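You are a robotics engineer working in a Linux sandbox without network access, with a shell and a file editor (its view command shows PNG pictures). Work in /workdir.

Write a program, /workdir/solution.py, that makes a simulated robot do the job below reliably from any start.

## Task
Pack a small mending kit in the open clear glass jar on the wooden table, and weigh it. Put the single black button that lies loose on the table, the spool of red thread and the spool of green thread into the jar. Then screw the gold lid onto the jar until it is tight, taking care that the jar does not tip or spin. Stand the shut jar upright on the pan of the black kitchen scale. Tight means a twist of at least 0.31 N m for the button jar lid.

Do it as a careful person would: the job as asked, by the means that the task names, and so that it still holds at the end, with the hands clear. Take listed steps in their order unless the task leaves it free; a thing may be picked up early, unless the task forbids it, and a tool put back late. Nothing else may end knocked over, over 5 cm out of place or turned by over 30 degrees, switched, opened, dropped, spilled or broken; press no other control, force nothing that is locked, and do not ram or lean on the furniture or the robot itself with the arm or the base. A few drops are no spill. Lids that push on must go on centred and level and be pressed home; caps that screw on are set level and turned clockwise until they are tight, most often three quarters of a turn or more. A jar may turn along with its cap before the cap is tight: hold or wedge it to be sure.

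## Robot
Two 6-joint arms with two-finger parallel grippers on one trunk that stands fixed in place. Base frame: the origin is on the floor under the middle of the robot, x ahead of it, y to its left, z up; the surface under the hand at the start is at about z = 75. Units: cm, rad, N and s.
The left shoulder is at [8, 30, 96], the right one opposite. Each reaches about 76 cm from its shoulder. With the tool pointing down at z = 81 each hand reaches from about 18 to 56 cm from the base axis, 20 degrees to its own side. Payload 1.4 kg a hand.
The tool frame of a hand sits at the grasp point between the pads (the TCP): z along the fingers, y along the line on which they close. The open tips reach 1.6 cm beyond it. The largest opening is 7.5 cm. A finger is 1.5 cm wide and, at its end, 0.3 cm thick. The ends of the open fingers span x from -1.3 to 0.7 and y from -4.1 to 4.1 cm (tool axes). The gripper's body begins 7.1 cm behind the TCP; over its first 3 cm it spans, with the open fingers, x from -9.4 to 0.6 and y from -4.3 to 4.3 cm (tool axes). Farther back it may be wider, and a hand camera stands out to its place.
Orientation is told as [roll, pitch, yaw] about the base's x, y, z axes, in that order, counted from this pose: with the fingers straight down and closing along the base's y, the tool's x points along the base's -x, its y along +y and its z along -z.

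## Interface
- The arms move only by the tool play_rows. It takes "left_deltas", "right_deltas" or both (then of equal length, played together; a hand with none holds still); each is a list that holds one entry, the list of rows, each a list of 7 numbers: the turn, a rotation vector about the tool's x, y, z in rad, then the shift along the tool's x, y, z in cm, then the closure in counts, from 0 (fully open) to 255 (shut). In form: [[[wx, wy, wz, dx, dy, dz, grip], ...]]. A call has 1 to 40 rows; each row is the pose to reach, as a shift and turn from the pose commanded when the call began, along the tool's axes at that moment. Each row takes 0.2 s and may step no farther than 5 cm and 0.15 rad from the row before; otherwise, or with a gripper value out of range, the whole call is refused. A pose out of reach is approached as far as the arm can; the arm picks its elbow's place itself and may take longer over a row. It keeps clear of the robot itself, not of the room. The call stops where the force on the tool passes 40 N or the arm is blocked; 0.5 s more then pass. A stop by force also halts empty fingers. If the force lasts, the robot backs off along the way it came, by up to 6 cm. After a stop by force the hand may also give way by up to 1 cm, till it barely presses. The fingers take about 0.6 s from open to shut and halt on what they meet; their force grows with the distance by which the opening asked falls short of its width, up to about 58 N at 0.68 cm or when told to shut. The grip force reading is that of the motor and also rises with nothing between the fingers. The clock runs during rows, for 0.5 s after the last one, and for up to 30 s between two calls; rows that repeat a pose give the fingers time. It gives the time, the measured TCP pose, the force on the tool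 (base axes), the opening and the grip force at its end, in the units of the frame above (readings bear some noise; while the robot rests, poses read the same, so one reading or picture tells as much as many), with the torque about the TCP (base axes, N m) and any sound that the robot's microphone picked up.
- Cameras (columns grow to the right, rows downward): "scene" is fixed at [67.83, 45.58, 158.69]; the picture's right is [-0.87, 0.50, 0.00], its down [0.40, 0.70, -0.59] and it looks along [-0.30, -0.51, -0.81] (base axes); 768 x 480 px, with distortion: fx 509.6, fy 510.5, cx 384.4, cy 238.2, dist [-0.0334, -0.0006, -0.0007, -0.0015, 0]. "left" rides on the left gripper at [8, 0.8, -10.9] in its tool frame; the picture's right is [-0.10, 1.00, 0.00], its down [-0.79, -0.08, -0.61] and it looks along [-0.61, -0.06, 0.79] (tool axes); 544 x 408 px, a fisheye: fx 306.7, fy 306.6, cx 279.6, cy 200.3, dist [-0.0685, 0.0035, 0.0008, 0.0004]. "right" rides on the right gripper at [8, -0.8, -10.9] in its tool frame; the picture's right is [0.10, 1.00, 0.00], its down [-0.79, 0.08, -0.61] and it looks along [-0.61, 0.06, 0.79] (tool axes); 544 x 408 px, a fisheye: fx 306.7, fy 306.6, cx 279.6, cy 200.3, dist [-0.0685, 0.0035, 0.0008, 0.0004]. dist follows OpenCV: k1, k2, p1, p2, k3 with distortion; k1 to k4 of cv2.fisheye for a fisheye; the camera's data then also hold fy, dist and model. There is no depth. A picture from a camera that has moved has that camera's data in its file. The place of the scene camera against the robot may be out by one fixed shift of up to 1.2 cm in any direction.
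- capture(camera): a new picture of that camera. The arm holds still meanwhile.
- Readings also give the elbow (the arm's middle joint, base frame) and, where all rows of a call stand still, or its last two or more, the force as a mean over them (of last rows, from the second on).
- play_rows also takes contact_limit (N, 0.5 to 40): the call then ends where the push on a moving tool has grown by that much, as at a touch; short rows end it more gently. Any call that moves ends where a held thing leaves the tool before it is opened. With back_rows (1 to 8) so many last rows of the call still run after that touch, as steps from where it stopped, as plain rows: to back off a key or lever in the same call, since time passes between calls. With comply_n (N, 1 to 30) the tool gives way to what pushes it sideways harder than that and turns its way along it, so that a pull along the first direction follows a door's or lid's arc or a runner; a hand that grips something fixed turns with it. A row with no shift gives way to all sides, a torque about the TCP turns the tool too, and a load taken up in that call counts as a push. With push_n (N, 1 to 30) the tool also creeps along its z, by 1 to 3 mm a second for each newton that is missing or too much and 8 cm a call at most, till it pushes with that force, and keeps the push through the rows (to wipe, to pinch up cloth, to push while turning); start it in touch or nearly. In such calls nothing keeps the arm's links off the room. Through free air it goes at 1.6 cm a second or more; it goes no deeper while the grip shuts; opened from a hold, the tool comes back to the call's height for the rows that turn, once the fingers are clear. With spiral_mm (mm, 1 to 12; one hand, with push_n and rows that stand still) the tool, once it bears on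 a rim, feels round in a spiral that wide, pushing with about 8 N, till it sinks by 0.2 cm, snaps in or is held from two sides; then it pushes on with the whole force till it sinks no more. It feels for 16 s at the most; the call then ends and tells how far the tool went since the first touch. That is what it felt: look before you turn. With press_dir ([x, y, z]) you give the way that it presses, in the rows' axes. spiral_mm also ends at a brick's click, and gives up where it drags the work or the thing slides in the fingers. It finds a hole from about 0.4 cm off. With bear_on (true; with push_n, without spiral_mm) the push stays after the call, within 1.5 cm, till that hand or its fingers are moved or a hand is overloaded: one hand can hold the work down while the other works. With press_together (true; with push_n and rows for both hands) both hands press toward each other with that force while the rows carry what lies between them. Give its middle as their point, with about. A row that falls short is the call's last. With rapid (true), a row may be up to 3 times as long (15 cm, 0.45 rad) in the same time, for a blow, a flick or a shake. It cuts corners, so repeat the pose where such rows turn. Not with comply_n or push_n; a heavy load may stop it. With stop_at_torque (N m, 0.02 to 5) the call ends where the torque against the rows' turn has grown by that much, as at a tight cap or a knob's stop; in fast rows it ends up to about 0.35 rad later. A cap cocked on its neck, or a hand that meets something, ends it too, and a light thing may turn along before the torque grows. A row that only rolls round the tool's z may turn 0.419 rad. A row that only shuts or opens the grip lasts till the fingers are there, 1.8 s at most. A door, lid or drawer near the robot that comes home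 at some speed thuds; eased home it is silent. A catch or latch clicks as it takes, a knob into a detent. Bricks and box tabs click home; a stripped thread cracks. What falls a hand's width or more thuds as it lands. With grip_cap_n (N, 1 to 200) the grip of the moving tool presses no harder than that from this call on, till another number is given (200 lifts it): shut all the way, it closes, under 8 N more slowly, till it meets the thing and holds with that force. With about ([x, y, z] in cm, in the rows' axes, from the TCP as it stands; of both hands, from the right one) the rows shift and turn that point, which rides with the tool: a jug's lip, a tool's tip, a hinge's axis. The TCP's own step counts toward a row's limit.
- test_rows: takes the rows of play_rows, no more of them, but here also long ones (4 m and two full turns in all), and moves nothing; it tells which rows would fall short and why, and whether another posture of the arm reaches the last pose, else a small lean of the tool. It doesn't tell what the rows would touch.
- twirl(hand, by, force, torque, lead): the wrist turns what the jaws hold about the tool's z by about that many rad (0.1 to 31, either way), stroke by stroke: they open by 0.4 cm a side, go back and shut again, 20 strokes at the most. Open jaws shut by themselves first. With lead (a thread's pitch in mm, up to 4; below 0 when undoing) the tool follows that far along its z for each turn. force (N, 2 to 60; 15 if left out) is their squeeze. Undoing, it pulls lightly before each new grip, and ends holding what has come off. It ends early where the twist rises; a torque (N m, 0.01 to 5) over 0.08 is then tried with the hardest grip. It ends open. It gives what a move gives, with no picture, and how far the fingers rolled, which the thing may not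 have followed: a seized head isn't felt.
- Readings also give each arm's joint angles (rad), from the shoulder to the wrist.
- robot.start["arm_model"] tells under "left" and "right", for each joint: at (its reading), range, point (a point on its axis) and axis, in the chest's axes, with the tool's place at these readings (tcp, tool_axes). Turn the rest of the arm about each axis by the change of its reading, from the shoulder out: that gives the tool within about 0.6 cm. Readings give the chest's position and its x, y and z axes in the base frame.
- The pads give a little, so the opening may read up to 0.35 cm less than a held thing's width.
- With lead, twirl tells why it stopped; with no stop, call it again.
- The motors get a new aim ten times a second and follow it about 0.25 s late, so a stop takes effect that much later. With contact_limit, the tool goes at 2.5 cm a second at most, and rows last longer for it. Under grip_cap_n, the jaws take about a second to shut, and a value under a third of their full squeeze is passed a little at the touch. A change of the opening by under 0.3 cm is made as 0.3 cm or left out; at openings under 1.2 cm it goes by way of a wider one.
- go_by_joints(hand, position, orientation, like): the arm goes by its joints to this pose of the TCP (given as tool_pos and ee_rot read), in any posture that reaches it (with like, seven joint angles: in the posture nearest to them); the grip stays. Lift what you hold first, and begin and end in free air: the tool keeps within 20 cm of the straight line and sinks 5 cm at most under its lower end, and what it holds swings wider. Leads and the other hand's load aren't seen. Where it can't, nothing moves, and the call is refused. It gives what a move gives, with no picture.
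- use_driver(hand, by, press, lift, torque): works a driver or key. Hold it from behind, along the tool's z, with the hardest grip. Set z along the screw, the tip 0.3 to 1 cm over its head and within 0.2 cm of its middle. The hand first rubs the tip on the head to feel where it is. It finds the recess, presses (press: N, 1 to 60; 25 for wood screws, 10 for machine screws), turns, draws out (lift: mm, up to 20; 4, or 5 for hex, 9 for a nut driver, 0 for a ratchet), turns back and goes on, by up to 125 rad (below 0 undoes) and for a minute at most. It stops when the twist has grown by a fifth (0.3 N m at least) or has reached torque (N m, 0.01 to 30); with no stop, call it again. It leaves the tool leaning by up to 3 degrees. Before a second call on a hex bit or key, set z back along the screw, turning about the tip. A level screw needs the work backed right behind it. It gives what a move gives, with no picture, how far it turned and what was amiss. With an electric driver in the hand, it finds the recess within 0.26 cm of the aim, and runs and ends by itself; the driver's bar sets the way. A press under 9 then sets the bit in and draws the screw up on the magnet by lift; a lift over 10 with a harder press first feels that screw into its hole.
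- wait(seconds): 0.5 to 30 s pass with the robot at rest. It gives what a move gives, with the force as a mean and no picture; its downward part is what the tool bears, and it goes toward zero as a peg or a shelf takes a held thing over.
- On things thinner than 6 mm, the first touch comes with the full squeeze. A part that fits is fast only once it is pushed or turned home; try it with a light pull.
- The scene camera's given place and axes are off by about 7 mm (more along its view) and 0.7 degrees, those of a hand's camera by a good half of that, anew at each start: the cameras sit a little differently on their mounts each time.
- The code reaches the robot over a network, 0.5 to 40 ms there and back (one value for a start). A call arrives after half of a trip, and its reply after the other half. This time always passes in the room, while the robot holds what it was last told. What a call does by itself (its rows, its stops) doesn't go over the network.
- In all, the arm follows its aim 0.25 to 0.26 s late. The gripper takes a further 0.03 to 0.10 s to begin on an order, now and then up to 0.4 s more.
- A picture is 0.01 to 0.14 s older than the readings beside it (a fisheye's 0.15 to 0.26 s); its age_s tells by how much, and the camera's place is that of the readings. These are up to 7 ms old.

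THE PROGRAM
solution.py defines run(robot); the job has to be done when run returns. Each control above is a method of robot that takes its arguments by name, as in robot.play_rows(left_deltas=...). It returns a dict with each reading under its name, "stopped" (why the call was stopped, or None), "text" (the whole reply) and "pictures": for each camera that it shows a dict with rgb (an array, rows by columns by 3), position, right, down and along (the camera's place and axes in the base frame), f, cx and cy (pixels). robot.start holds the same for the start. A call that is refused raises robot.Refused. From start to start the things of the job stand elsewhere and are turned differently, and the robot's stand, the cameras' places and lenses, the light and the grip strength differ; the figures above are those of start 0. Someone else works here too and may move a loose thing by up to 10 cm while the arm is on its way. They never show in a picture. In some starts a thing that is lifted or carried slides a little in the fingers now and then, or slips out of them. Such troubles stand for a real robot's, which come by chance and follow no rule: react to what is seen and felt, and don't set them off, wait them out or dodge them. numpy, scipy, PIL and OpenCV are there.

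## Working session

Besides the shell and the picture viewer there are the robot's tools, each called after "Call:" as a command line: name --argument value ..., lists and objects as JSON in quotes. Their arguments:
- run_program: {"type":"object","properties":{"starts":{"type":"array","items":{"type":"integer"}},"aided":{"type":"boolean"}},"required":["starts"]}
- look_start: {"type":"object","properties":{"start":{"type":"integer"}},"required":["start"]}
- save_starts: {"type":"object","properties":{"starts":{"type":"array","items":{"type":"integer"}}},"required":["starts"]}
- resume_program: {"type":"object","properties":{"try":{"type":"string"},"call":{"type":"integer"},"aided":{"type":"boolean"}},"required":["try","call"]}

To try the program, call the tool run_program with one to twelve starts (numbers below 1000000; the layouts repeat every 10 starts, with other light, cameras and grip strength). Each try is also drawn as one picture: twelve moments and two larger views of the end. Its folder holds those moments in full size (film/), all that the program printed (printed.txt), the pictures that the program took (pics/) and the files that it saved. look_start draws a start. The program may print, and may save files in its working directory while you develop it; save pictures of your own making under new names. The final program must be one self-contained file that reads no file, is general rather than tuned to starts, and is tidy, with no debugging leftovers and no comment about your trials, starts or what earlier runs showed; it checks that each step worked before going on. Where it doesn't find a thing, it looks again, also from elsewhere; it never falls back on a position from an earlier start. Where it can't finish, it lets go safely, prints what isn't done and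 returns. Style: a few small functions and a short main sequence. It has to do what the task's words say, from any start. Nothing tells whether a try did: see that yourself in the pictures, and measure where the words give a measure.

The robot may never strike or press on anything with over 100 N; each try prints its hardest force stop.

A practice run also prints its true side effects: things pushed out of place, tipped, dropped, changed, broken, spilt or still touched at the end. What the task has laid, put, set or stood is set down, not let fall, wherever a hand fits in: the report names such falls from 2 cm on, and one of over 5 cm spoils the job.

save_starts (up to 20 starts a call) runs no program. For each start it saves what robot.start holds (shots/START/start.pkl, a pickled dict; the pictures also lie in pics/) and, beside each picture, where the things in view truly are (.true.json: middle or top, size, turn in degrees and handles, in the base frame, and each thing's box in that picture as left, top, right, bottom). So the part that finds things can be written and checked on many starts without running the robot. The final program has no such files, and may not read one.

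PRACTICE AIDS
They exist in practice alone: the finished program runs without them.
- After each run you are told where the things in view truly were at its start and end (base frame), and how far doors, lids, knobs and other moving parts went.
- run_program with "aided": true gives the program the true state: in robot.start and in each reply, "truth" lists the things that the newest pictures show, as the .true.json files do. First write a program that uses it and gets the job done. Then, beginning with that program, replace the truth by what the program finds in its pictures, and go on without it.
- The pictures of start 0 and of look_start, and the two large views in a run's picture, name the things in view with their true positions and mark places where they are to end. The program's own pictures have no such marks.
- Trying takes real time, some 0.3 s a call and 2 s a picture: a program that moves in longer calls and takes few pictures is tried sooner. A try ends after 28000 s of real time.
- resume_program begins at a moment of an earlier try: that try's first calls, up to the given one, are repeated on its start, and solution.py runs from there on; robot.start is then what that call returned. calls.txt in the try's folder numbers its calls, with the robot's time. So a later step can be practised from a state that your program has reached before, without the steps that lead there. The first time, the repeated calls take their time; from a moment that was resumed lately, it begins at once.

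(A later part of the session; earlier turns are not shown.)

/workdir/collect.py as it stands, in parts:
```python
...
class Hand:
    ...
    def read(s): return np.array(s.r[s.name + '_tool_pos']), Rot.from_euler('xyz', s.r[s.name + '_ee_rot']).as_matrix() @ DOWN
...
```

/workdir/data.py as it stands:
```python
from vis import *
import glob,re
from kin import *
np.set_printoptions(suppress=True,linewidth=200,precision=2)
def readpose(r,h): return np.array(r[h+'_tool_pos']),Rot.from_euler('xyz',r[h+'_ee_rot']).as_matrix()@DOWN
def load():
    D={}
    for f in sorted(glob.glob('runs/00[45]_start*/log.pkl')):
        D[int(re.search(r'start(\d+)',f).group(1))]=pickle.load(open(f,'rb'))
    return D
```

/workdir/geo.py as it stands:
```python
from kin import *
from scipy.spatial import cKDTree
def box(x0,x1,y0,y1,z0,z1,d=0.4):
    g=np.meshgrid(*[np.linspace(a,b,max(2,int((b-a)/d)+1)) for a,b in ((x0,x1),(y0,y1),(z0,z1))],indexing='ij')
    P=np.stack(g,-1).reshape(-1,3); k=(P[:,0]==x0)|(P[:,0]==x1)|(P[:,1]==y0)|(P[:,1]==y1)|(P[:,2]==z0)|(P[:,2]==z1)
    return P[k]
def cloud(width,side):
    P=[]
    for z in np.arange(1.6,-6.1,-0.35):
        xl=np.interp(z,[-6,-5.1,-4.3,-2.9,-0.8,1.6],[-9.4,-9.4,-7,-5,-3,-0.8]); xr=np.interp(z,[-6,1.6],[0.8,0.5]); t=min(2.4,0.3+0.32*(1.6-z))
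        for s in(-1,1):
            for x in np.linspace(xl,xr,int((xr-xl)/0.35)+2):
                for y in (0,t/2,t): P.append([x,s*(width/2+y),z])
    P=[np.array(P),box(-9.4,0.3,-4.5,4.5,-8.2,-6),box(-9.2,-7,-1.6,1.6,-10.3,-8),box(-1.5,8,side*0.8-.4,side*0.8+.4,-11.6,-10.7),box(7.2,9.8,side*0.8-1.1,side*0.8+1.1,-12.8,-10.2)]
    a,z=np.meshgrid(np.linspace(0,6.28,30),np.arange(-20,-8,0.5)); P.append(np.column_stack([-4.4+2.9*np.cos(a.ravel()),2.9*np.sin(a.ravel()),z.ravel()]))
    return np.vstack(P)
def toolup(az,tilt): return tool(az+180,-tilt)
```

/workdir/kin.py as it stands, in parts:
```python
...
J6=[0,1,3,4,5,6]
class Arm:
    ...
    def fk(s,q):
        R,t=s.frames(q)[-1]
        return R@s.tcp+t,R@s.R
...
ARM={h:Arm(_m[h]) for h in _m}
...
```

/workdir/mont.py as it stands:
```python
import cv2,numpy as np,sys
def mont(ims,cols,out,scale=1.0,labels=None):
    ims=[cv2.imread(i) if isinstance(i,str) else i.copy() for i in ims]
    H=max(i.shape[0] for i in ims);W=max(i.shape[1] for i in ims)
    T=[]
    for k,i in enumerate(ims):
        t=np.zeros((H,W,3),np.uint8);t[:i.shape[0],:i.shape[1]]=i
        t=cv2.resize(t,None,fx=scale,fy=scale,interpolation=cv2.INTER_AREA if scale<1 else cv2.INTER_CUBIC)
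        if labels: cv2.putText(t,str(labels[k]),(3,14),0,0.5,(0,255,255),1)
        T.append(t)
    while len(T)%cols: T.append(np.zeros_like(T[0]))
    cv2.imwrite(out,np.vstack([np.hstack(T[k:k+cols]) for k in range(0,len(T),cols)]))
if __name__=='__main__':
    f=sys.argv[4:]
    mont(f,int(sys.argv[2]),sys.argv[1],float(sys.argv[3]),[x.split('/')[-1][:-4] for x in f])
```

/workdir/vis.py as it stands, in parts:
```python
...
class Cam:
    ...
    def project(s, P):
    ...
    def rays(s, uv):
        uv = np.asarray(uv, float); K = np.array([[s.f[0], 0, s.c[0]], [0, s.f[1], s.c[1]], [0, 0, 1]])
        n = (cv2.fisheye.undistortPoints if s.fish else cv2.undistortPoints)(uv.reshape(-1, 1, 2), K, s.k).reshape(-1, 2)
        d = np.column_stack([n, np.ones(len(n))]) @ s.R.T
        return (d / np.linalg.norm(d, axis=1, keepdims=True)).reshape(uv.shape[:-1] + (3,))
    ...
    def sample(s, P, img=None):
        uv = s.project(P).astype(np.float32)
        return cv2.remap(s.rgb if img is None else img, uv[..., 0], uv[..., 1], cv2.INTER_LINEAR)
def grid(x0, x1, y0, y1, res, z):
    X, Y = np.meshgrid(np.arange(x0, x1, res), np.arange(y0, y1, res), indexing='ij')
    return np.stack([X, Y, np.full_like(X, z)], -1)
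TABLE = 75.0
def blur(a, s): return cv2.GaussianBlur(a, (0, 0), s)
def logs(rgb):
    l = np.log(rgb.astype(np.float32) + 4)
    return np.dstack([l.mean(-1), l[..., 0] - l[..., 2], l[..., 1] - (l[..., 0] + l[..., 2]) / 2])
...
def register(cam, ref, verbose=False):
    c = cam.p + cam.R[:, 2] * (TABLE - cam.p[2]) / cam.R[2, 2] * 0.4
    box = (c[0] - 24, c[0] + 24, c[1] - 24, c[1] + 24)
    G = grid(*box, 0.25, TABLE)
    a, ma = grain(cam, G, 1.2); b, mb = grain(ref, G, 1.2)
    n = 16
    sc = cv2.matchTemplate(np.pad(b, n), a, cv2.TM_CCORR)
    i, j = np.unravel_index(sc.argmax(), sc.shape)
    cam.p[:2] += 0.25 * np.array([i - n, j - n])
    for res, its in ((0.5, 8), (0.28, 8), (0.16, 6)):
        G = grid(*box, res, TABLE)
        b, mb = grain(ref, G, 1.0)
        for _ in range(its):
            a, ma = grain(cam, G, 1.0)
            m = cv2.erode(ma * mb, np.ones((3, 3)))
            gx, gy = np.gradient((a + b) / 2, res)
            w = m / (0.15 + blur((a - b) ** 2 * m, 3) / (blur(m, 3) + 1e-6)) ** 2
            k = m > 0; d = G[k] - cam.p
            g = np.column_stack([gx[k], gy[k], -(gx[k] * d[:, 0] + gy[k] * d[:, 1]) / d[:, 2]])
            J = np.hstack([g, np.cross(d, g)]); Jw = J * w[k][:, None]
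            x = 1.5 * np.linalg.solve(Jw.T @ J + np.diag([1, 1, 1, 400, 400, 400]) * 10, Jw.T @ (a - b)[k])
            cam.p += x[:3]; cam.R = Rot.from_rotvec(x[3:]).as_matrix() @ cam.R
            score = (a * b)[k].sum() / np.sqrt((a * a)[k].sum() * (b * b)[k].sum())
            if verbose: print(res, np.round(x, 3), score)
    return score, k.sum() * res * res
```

```bash
cd /workdir; python3 - <<'E'
s=open('vis.py').read()
s=s.replace("c = cam.p + cam.R[:, 2] * (TABLE - cam.p[2]) / cam.R[2, 2] * 0.4","c = cam.p + cam.R[:, 2] * 20 * (1 + cam.R[2, 2]) ** 0.5")
open('vis.py','w').write(s)
E
cat > t5.py <<'E'
from data import *
D=load(); REG={}
for s,L in D.items():
    ref=Cam(L[0]['pic']); out=[]
    for h in('right','left'):
        obs=[]
        for i,l in enumerate(L):
            if l['cam']!=h: continue
            c=Cam(l['pic']); p0,R0=c.p.copy(),c.R.copy()
            tp,tR=readpose(l['r'],h); q=np.array(l['r'][h+'_joint angles'])[J6]
            if obs: dR=obs[-1][4]@obs[-1][6].T; c.R=dR@c.R; c.p=obs[-1][3]+dR@(c.p-obs[-1][5])
            sc=register(c,ref); REG[s,i]=(c.p,c.R,sc[0])
            if sc[0]>0.6: obs.append((q,tR.T@(p0-tp),tR.T@R0,c.p,c.R,p0,R0))
            else: print('fail',s,i,sc)
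        def res(x,prior=True):
            r=[]
            for q,mp,mR,p,R,p0,R0 in obs:
                a,A=ARM[h].fk(q+x[:6]); b,B=ARM[h].fk(q); dR=A@B.T; S=Rot.from_rotvec(x[12:15]).as_matrix()
                pp=a+dR@(p0-b)+A@x[6:9]; pp=S@(pp-[40,0,75])+[40,0,75]+x[9:12]; RR=S@dR@R0@Rot.from_rotvec(x[15:18]).as_matrix()
                e=Rot.from_matrix(R@RR.T).as_rotvec(); r.append(np.r_[p-pp+np.cross(e,-A@mp),np.degrees(e)])
            r=np.array(r)
            return np.r_[(r/[.1,.1,.1,.2,.2,.2]).ravel(),x/([.04]*6+[.3]*3+[1]*3+[.006]*3+[.005]*3)] if prior else r
        x=least_squares(res,np.zeros(18)).x; r=res(x,False)
        print(s,h[0],len(obs),'dq',np.degrees(x[:6]).round(1),'mnt',x[6:9],'sh',x[9:12],'max',abs(r).max(0))
pickle.dump(REG,open('reg.pkl','wb'))
E
python3 t5.py 2>&1 | grep -v Warn
```

```text
1 r 7 dq [-0.6  1.1 -1.1  3.3 -0.2  1.1] mnt [0.32 0.11 0.02] sh [ 1.57  0.4  -0.35] max [0.09 0.18 0.09 0.25 0.51 0.26]
1 l 5 dq [ 0.   0.2 -0.5  0.4 -0.7  0.4] mnt [ 0.58  0.26 -0.11] sh [ 0.63  0.42 -0.06] max [0.16 0.17 0.16 0.23 0.33 0.62]
0 r 6 dq [-0.4  1.7 -1.8  3.5 -0.2 -1. ] mnt [ 0.07 -0.19  0.29] sh [ 2.62 -1.   -1.11] max [0.17 0.24 0.23 0.29 0.5  0.24]
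0 l 5 dq [-0.1  0.3 -0.1 -0.8  0.3  0.2] mnt [ 0.41 -0.05 -0.61] sh [ 1.12 -0.8  -0.14] max [0.09 0.12 0.08 0.28 0.28 0.17]
11 r 6 dq [-0.5  0.9 -1.4  3.1 -0.3  0.9] mnt [ 0.39  0.28 -0.1 ] sh [ 1.84 -1.06 -0.78] max [0.13 0.29 0.25 0.37 0.3  0.29]
11 l 5 dq [-0.6  0.1  0.1 -0.6 -1.3 -0.4] mnt [-0.29 -0.08 -0.14] sh [ 0.44 -1.19 -0.78] max [0.21 0.21 0.19 0.3  0.51 0.14]
16 r 6 dq [0.6 1.1 0.8 0.6 1.8 0.8] mnt [ 0.15 -0.14 -0.22] sh [ 1.62 -1.28  1.05] max [0.08 0.08 0.13 0.18 0.31 0.34]
16 l 5 dq [-0.4 -0.2 -0.4  0.8 -1.4  3.6] mnt [ 0.03 -0.06 -0.25] sh [ 1.54 -0.59 -0.68] max [0.11 0.12 0.07 0.44 0.46 0.21]
18 r 6 dq [-0.4  0.9  0.8 -2.1  1.1  2.6] mnt [-0.1   0.11 -0.16] sh [-0.36 -1.06  0.62] max [0.15 0.15 0.12 0.18 0.18 0.24]
18 l 5 dq [ 0.2  0.3  0.2 -3.1  0.9  2.8] mnt [-0.22 -0.17 -0.38] sh [-0.64 -0.58  0.55] max [0.07 0.09 0.02 0.22 0.26 0.31]
19 r 6 dq [-0.7  0.4  1.8  0.3 -0.9 -1.2] mnt [-0.11 -0.41  0.02] sh [-1.52 -2.43  0.7 ] max [0.31 0.18 0.43 0.29 0.48 0.17]
19 l 5 dq [ 0.5  1.3 -0.8  0.5 -0.1  1.4] mnt [ 0.34 -0.06  0.63] sh [-1.41 -1.41  0.99] max [0.23 0.16 0.17 0.37 0.33 0.13]
2 r 6 dq [-0.6  0.6 -0.2 -0.  -0.   0.1] mnt [ 0.09 -0.09 -0.31] sh [0.4  0.53 0.3 ] max [0.1  0.08 0.11 0.12 0.13 0.22]
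2 l 5 dq [ 0.6  0.7  0.1 -2.3  0.7  3.7] mnt [-0.23  0.17  0.32] sh [0.29 1.01 0.64] max [0.05 0.19 0.11 0.29 0.26 0.28]
3 r 6 dq [-0.7  1.3  0.1  0.   0.   1.3] mnt [-0.53 -0.45  0.08] sh [0.61 0.13 0.44] max [0.04 0.13 0.12 0.36 0.36 0.27]
3 l 5 dq [ 0.3 -1.2  0.8 -3.  -0.9 -1.2] mnt [-0.11 -0.04 -0.33] sh [-0.2   0.28 -0.53] max [0.16 0.13 0.14 0.33 0.65 0.13]
4 r 6 dq [ 0.5 -0.1  0.8  0.9  1.1 -4.3] mnt [ 0.45 -0.01 -0.18] sh [ 0.16 -0.04 -0.02] max [0.09 0.17 0.09 0.21 0.29 0.22]
4 l 5 dq [-1.1  0.8  0.1  0.3 -3.2  2.3] mnt [-0.01  0.04  0.12] sh [-0.01  0.39 -0.01] max [0.02 0.07 0.03 0.28 0.23 0.25]
5 r 6 dq [-0.4  0.4 -3.4  8.2  1.4  0.3] mnt [ 0.86  0.59 -0.19] sh [ 3.25  1.46 -2.19] max [0.43 0.53 0.36 0.21 0.56 0.89]
5 l 5 dq [ 0.4 -0.4  0.2 -3.3  3.5 -1.4] mnt [0.27 0.22 0.16] sh [-0.4   0.03 -0.32] max [0.13 0.18 0.19 0.29 0.26 0.34]
7 r 6 dq [-0.3  0.8 -0.6 -0.6 -1.1 -2.8] mnt [-0.11 -0.21 -0.02] sh [-1.3   0.24  0.21] max [0.1  0.18 0.13 0.24 0.17 0.24]
7 l 5 dq [-0.5  0.3 -0.1 -0.4 -2.6  0.1] mnt [ 0.32 -0.08  0.  ] sh [-0.7   1.4   0.08] max [0.11 0.09 0.09 0.26 0.35 0.22]
```

```bash
cd /workdir; cat > t6.py <<'E'
from data import *
from mont import mont
D=load(); REG=pickle.load(open('reg.pkl','rb'))
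def cam(s,i):
    c=Cam(D[s][i]['pic'])
    if (s,i) in REG: c.p,c.R=REG[s,i][:2]
    return c
def truth(s,i,name):
    for j in list(range(i,len(D[s])))+list(range(i,-1,-1)):
        T=D[s][j]['truth']; T=T['things'] if isinstance(T,dict) else T
        o=[np.array(t.get('centre',t.get('top'))) for t in T if t['name']==name]
        if o: return o
def ringfit(c,xy,z,rs):
    a=np.linspace(0,2*np.pi,90,endpoint=False); U=np.column_stack([np.cos(a),np.sin(a),0*a])
    l=logs(c.rgb); best=(-1,)
    f=blur(l,0.7)
    def sc(x,y,r):
        P=np.array([x,y,z])+U[None]*(r+np.array([-.3,0,.3]))[:,None,None]
        v=c.sample(P,f); d=(v[1]-(v[0]+v[2])/2)*[1,1,4]; e=(v[0]-v[2])*[1,1,4]/2
        return np.minimum(np.linalg.norm(d,axis=1)-np.linalg.norm(e,axis=1),0.4).mean()
    G=[(x,y,r) for x in xy[0]+np.arange(-3,3,.15) for y in xy[1]+np.arange(-3,3,.15) for r in rs]
    b=max(G,key=lambda g:sc(*g))
    from scipy.optimize import minimize
    o=minimize(lambda g:-sc(*g),b,method='Nelder-Mead',options=dict(initial_simplex=np.array(b)+np.vstack([np.zeros(3),np.eye(3)*.08])))
    return o.x,-o.fun
if __name__=='__main__':
  T=[]
  for s,L in D.items():
    o=[]
    for i,l in enumerate(L):
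        if l['tag']=='jar' or i==len(L)-1:
            c=cam(s,i); j=truth(s,i,'button jar')[0]
            x,sc=ringfit(c,j,84.0,[2.7,2.85])
            o.append(f"{l['cam'][0]} h={c.p[2]-84:.0f} {x[:2]-j[:2]} r={x[2]:.2f} {sc:.2f}")
            if s in(2,7,11): T.append(c.sample(grid(x[0]-5,x[0]+5,x[1]-5,x[1]+5,0.03,84))[...,::-1])
    print(s,' | '.join(o))
  mont(T,4,'v/a.png')
E
python3 t6.py
```

```text
1 r h=18 [ 0.02 -0.19] r=2.74 0.37 | r h=14 [-0.01 -0.21] r=2.68 0.38 | l h=17 [0.   0.42] r=2.72 0.36 | l h=14 [0.47 0.6 ] r=2.67 0.39 | s h=70 [-1.75  1.78] r=2.52 0.02
0 r h=14 [ 1.23 -1.47] r=2.68 0.26 | l h=12 [ 1.11 -0.44] r=2.64 0.37 | l h=5 [0.32 0.93] r=2.69 0.11 | s h=75 [ 1.56 -0.59] r=2.70 0.05
11 r h=14 [-0.15 -1.78] r=2.61 0.39 | l h=11 [-0.31 -0.53] r=2.65 0.39 | l h=5 [-0.88  0.07] r=2.65 0.15 | s h=63 [ 0.63 -2.12] r=2.77 0.36
16 r h=15 [ 0.95 -1.74] r=2.70 0.37 | l h=12 [ 0.79 -0.88] r=2.70 0.37 | l h=5 [-0.15 -0.12] r=2.71 0.17 | s h=68 [ 2.87 -2.88] r=2.65 0.01
18 r h=14 [-0.34 -1.37] r=2.72 0.37 | l h=12 [-0.54 -0.41] r=2.70 0.37 | l h=7 [-1.09 -0.06] r=2.54 0.33 | s h=62 [-0.04 -0.14] r=2.86 0.17
19 r h=15 [-1.85 -2.58] r=2.80 0.37 | l h=12 [-1.9  -1.77] r=2.85 0.36 | l h=5 [-2.62 -1.21] r=2.58 0.37 | s h=78 [-3.01  2.78] r=2.62 -0.00
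2 r h=15 [0.25 0.31] r=2.74 0.37 | l h=12 [0.25 0.95] r=2.73 0.35 | l h=5 [-0.58  1.95] r=2.67 0.20 | s h=58 [1.21 2.09] r=2.86 0.02
3 r h=15 [ 0.01 -0.35] r=2.70 0.38 | l h=12 [-0.22  0.36] r=2.69 0.36 | l h=5 [-0.92  1.04] r=2.50 0.38 | s h=62 [1.83 2.52] r=2.60 0.01
4 r h=15 [-0.94 -0.49] r=2.72 0.38 | l h=11 [-0.95  0.63] r=2.65 0.36 | l h=4 [-1.8   2.07] r=2.65 0.13 | s h=67 [ 0.18 -1.89] r=2.36 0.02
5 r h=15 [0.39 0.82] r=2.67 0.37 | l h=11 [0.25 2.02] r=2.60 0.37 | l h=5 [-0.04  2.75] r=2.68 0.09 | s h=49 [1.77 1.67] r=2.85 -0.00
7 r h=15 [-1.43  0.14] r=2.79 0.39 | l h=11 [-1.52  1.07] r=2.75 0.37 | l h=6 [-2.11  1.75] r=2.58 0.34 | s h=57 [-0.41 -0.07] r=2.83 0.24
```

View /workdir/v/a.png

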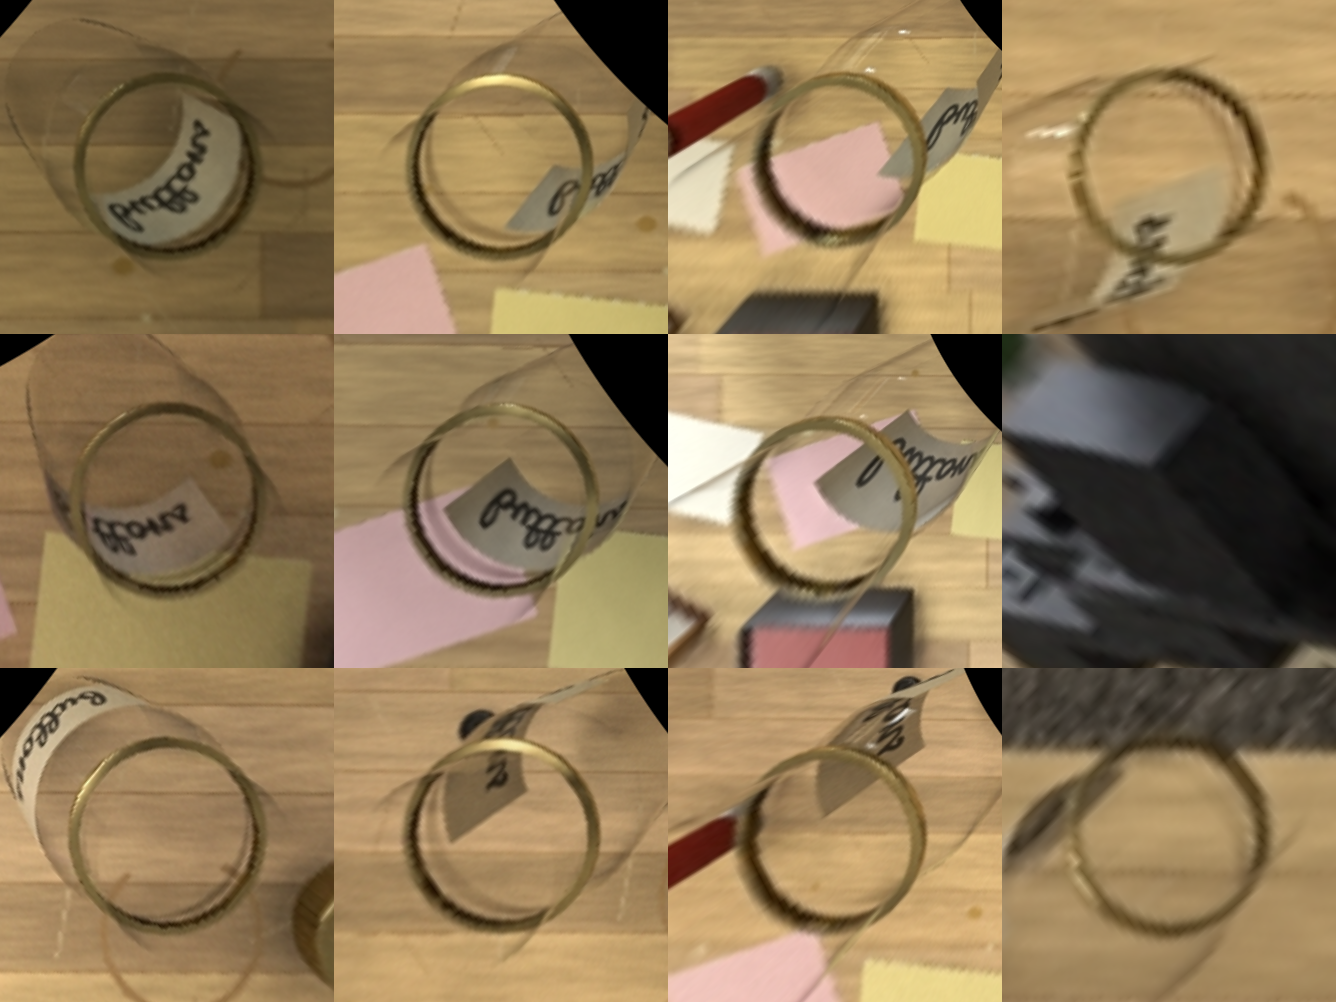

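```bash
cd /workdir; cat > t7.py <<'E'
from t6 import *
from scipy.optimize import minimize
a=np.linspace(0,2*np.pi,90,endpoint=False); U=np.column_stack([np.cos(a),np.sin(a),0*a])
T=[]
for s,L in D.items():
    I=[i for i,l in enumerate(L) if l['tag']=='jar'][:2] if s!=1 else [6,10]
    C=[cam(s,i) for i in I]; F=[blur(logs(c.rgb),0.7) for c in C]
    j=truth(s,I[0],'button jar')[0]; x0=np.mean([ringfit(c,j,83.35,[2.83])[0] for c in C],0)
    def sc(g):
        t=0
        for c,f in zip(C,F):
            v=c.sample(np.array(g[:3])+U[None]*(g[3]+np.array([-.3,0,.3]))[:,None,None],f); d=(v[1]-(v[0]+v[2])/2)*[1,1,4]; e=(v[0]-v[2])*[1,1,4]/2
            t+=np.tanh((np.linalg.norm(d,axis=1)-np.linalg.norm(e,axis=1))/.6).mean()
        return -t
    b=np.array([x0[0],x0[1],83.35,2.83]); o=minimize(sc,b,method='Nelder-Mead',options=dict(initial_simplex=b+np.vstack([np.zeros(4),np.eye(4)*.08])))
    print(s,o.x[:2]-j[:2],o.x[2]-75,o.x[3].round(3),((o.x[2]-75)/o.x[3]).round(3))
    if s in(0,3,7,18):
        for i,l in enumerate(L):
            if l['tag'] in('lid','button','thread spool'):
                c=cam(s,i); p,_=readpose(l['r'],l['cam']); uv=c.project([p[0]+o.x[0]-j[0],p[1]+o.x[1]-j[1],76.5]).astype(int)
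                u,v=np.clip(uv,[55,55],[480,350]); T.append(c.rgb[v-55:v+55,u-55:u+55,::-1])
mont(T,8,'v/a.png',1.8)
E
python3 t7.py
```

```text
1 [0.26 0.13] 8.1698127442491 2.852 2.864
0 [ 1.4  -1.11] 8.174090528293647 2.817 2.902
11 [ 0.33 -1.22] 7.966153804226167 2.804 2.841
16 [ 1.28 -1.34] 8.29836556882961 2.826 2.936
18 [ 0.03 -0.9 ] 8.182831824721632 2.863 2.858
19 [-1.43 -2.22] 8.254623943660533 2.948 2.8
2 [0.6  0.54] 8.373409160899058 2.84 2.949
3 [ 0.24 -0.02] 8.339115161348474 2.811 2.967
4 [-0.44 -0.09] 8.121716356345956 2.847 2.853
5 [0.88 1.33] 7.97639228557864 2.821 2.828
7 [-1.07  0.5 ] 8.281268893890967 2.891 2.864
```

View /workdir/v/a.png

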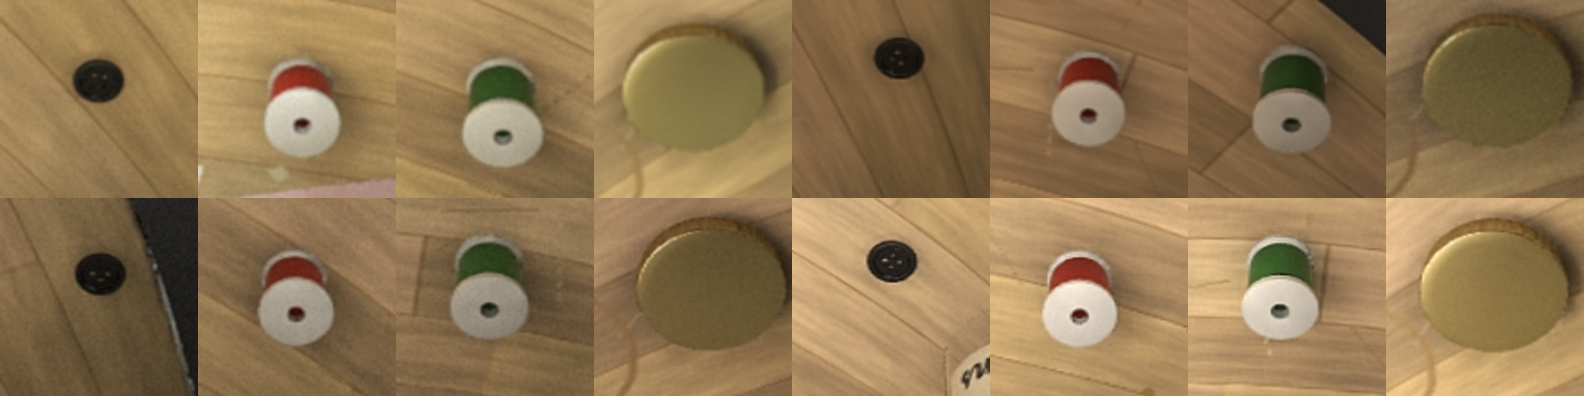

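```bash
cd /workdir; cat > t8.py <<'E'
from data import *
D=load()
def tips(pics, nominal):
    g=np.max([p['rgb'].astype(np.float32).mean(-1) for p in pics],0); out=[]
    for u,v in np.round(nominal).astype(int):
        w=cv2.resize(g[v-25:v+45,u-30:u+30],None,fx=5,fy=5,interpolation=cv2.INTER_CUBIC)
        lo,hi=np.percentile(w,5),np.percentile(w,60)
        n,lab,st,_=cv2.connectedComponentsWithStats((w<(lo+hi)/2).astype(np.uint8))
        r,c=np.nonzero(lab==1+st[1:,4].argmax())
        k=r<r.min()+25
        out.append([u-30+(c[k].mean()+.5)/5-.5,v-25+(r[k].mean()+.5)/5-.5])
    return np.array(out)
A={'left':[],'right':[]}
for s,L in D.items():
    for h in A:
        ls=[l for l in L if l['cam']==h]; l=ls[0]
        c=Cam(l['pic']); p,R=readpose(l['r'],h)
        N=np.array([[0.3,-3.88,1.45],[0.3,3.88,1.45]]); nom=c.project(N@R.T+p)
        res=[]
        for pics in ([x['pic'] for x in ls[:3]],[x['pic'] for x in ls[1:4:2]]):
            t=tips(pics,nom); d=c.rays(t)@R; m=R.T@(c.p-p)
            M=[np.eye(3)-np.outer(x,x) for x in d]
            cam_at=np.linalg.solve(sum(M),sum(a@n for a,n in zip(M,N)))
            res.append(cam_at-m)
        A[h].append(res[0]); print(s,h[0],res[0],res[1]-res[0],end='   ')
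    print()
for h in A: print(h,np.mean(A[h],0),np.std(A[h],0))
E
python3 t8.py
```

```text
1 l [ 0.29  0.27 -0.27] [ 0.01  0.   -0.  ]   1 r [-0.39  0.16  0.29] [ 0.01  0.   -0.01]   
0 l [ 0.25  0.19 -0.46] [ 0.07  0.04 -0.12]   0 r [-0.49 -0.21  1.39] [-0.02  0.    0.03]   
11 l [-0.48  0.15  0.42] [ 0.   -0.   -0.01]   11 r [-0.57 -0.03  0.16] [ 0.01  0.   -0.01]   
16 l [-0.03  0.07  0.28] [ 0.   -0.    0.01]   16 r [ 0.01  0.32 -0.2 ] [ 0. -0. -0.]   
18 l [-0.93  0.07  0.04] [-0.01  0.01 -0.02]   18 r [-0.55 -0.07  0.51] [ 0.   -0.   -0.01]   
19 l [-0.28 -0.35  0.94] [-0.01 -0.    0.  ]   19 r [-0.12  0.16  0.71] [ 0.    0.   -0.01]   
2 l [-0.71 -0.14  0.66] [ 0.    0.   -0.03]   2 r [-0.05 -0.19  0.  ] [ 0.01 -0.   -0.01]   
3 l [-0.32 -0.13  0.19] [ 0.01  0.   -0.02]   3 r [-1.07 -0.29  0.61] [-0.01  0.    0.01]   
4 l [-0.36  0.11  0.62] [ 0.01 -0.    0.01]   4 r [ 0.43 -0.13  0.01] [ 0.  0. -0.]   
5 l [-0.15  0.23  0.51] [ 0.01 -0.   -0.02]   5 r [-0.11  0.    0.22] [0.   0.   0.01]   
7 l [-0.08  0.11  0.44] [-0.01 -0.    0.01]   7 r [-0.61 -0.14  0.62] [-0.01  0.   -0.01]   
left [-0.25  0.05  0.31] [0.35 0.18 0.39]
right [-0.32 -0.04  0.39] [0.38 0.18 0.42]
```

```bash
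cd /workdir
cat > t9.py <<'E'
from t6 import *
seen=set();T=[]
for s,L in D.items():
    for i,l in enumerate(L):
        for t in (l['truth']['things'] if isinstance(l['truth'],dict) else l['truth']):
            if t['name'] not in seen: seen.add(t['name']); print({k:v for k,v in t.items() if k!='box'})
for s in (0,3,7,19):
    p=truth(s,0,'kitchen scale pan')[0]
    for i in (0,len(D[s])-2): T.append(cam(s,i).sample(grid(p[0]-16,p[0]+12,p[1]-13,p[1]+13,0.1,76.8))[...,::-1])
mont(T,4,'v/a.png')
A={'left':[],'right':[]}
exec(open('t8.py').read().split("A={'left'")[0].split('D=load()')[1])
for s in range(20):
    st=pickle.load(open(f'shots/{s}/start.pkl','rb'))
    h='right'; c=Cam(st['pictures'][h]); p,R=readpose(st,h)
    N=np.array([[0.58,-3.88,1.1],[0.58,3.88,1.1]]); t=tips([st['pictures'][h]],c.project(N@R.T+p)); d=c.rays(t)@R; M=[np.eye(3)-np.outer(x,x) for x in d]
    if s not in D: print(s,np.linalg.solve(sum(M),sum(a@n for a,n in zip(M,N)))-R.T@(c.p-p),R.T@(c.p-p))
E
python3 t9.py | cut -c1-220
```

```text
{'name': 'button', 'centre': [28.6, -16.9, 75.2], 'size': [2.2, 2.1, 0.4], 'yaw': 157.0, 'tilt': 0, 'foot_top_z': [75.0, 75.4]}
{'name': 'button jar', 'centre': [40.7, 0.9, 79.9], 'size': [7.2, 7.2, 9.8], 'yaw': 133.0, 'tilt': 0, 'foot_top_z': [75.0, 84.8]}
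{'name': 'thread spool', 'centre': [47.1, -18.0, 77.1], 'size': [2.8, 2.8, 4.3], 'yaw': 128.0, 'tilt': 0, 'foot_top_z': [75.0, 79.3]}
{'name': 'kitchen scale pan', 'top': [69.8, 14.8, 76.8], 'size': [14.6, 14.0], 'yaw': -96.0}
{'name': 'button jar lid', 'centre': [41.0, 20.0, 75.7], 'size': [6.1, 6.1, 1.5], 'yaw': -180.0, 'tilt': 0, 'foot_top_z': [75.0, 76.5]}
{'name': 'glue stick', 'centre': [57.0, -40.0, 79.8], 'size': [2.5, 2.4, 9.7], 'yaw': -180.0, 'tilt': 0, 'foot_top_z': [75.0, 84.7]}
{'name': 'button dish', 'centre': [55.0, 34.0, 77.1], 'size': [12.0, 11.7, 4.1], 'yaw': -180.0, 'tilt': 0, 'foot_top_z': [75.0, 79.1]}
{'name': 'blank card', 'centre': [55.0, -28.0, 75.0], 'size': [12.7, 7.6, 0.0], 'yaw': -102.0, 'tilt': 0, 'foot_top_z': [75.0, 75.0]}
{'name': 'rubber stamp', 'centre': [67.0, -28.0, 78.9], 'size': [6.2, 3.2, 7.8], 'yaw': -118.0, 'tilt': 0, 'foot_top_z': [75.0, 82.8], 'handles': [[67.0, -28.0, 81.1]]}
{'name': 'plotter pen', 'centre': [56.7, -46.4, 75.8], 'size': [1.8, 1.8, 8.6], 'yaw': -103.0, 'tilt': 94, 'foot_top_z': [74.4, 77.3]}
{'name': 'ink pad', 'centre': [72.0, -14.0, 75.8], 'size': [11.0, 14.4, 1.6], 'yaw': -90.0, 'tilt': 0, 'foot_top_z': [75.0, 76.6]}
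{'name': 'kitchen scale tare button', 'centre': [58.9, 10.4, 76.9], 'handles': [[58.9, 10.4, 77.1]], 'moves': 'slides', 'axis': [0.0, 0.0, -1.0], 'now': -0.0, 'shut_open': [0.0, 0.2]}
{'name': 'kitchen scale', 'centre': [68.0, 15.0, 75.9], 'size': [17.0, 22.0, 1.8], 'yaw': -96.0, 'tilt': 0, 'foot_top_z': [75.0, 76.8]}
{'name': 'label printer power button', 'centre': [83.9, -13.7, 83.3], 'handles': [[83.7, -13.7, 83.3]], 'moves': 'slides', 'axis': [0.99, 0.16, 0.0], 'now': -0.0, 'shut_open': [0.0, 0.2]}
6 [-0.99  0.17  0.41] [  8.05  -0.86 -11.1 ]
8 [ 0.56 -0.02 -0.11] [  8.01  -0.88 -11.09]
9 [ 0.85 -0.09 -0.87] [  7.85  -0.86 -10.91]
10 [-0.03  0.24 -0.03] [  8.    -0.89 -11.09]
12 [ 0.2  -0.25 -0.14] [  8.03  -0.85 -11.12]
13 [-0.31 -0.09  0.21] [  7.98  -0.85 -11.11]
14 [-0.21 -0.25 -0.11] [  8.02  -0.88 -11.11]
15 [-0.21  0.26 -0.17] [  8.02  -0.87 -11.11]
17 [-0.32  0.09  0.32] [  8.01  -0.86 -11.11]
```

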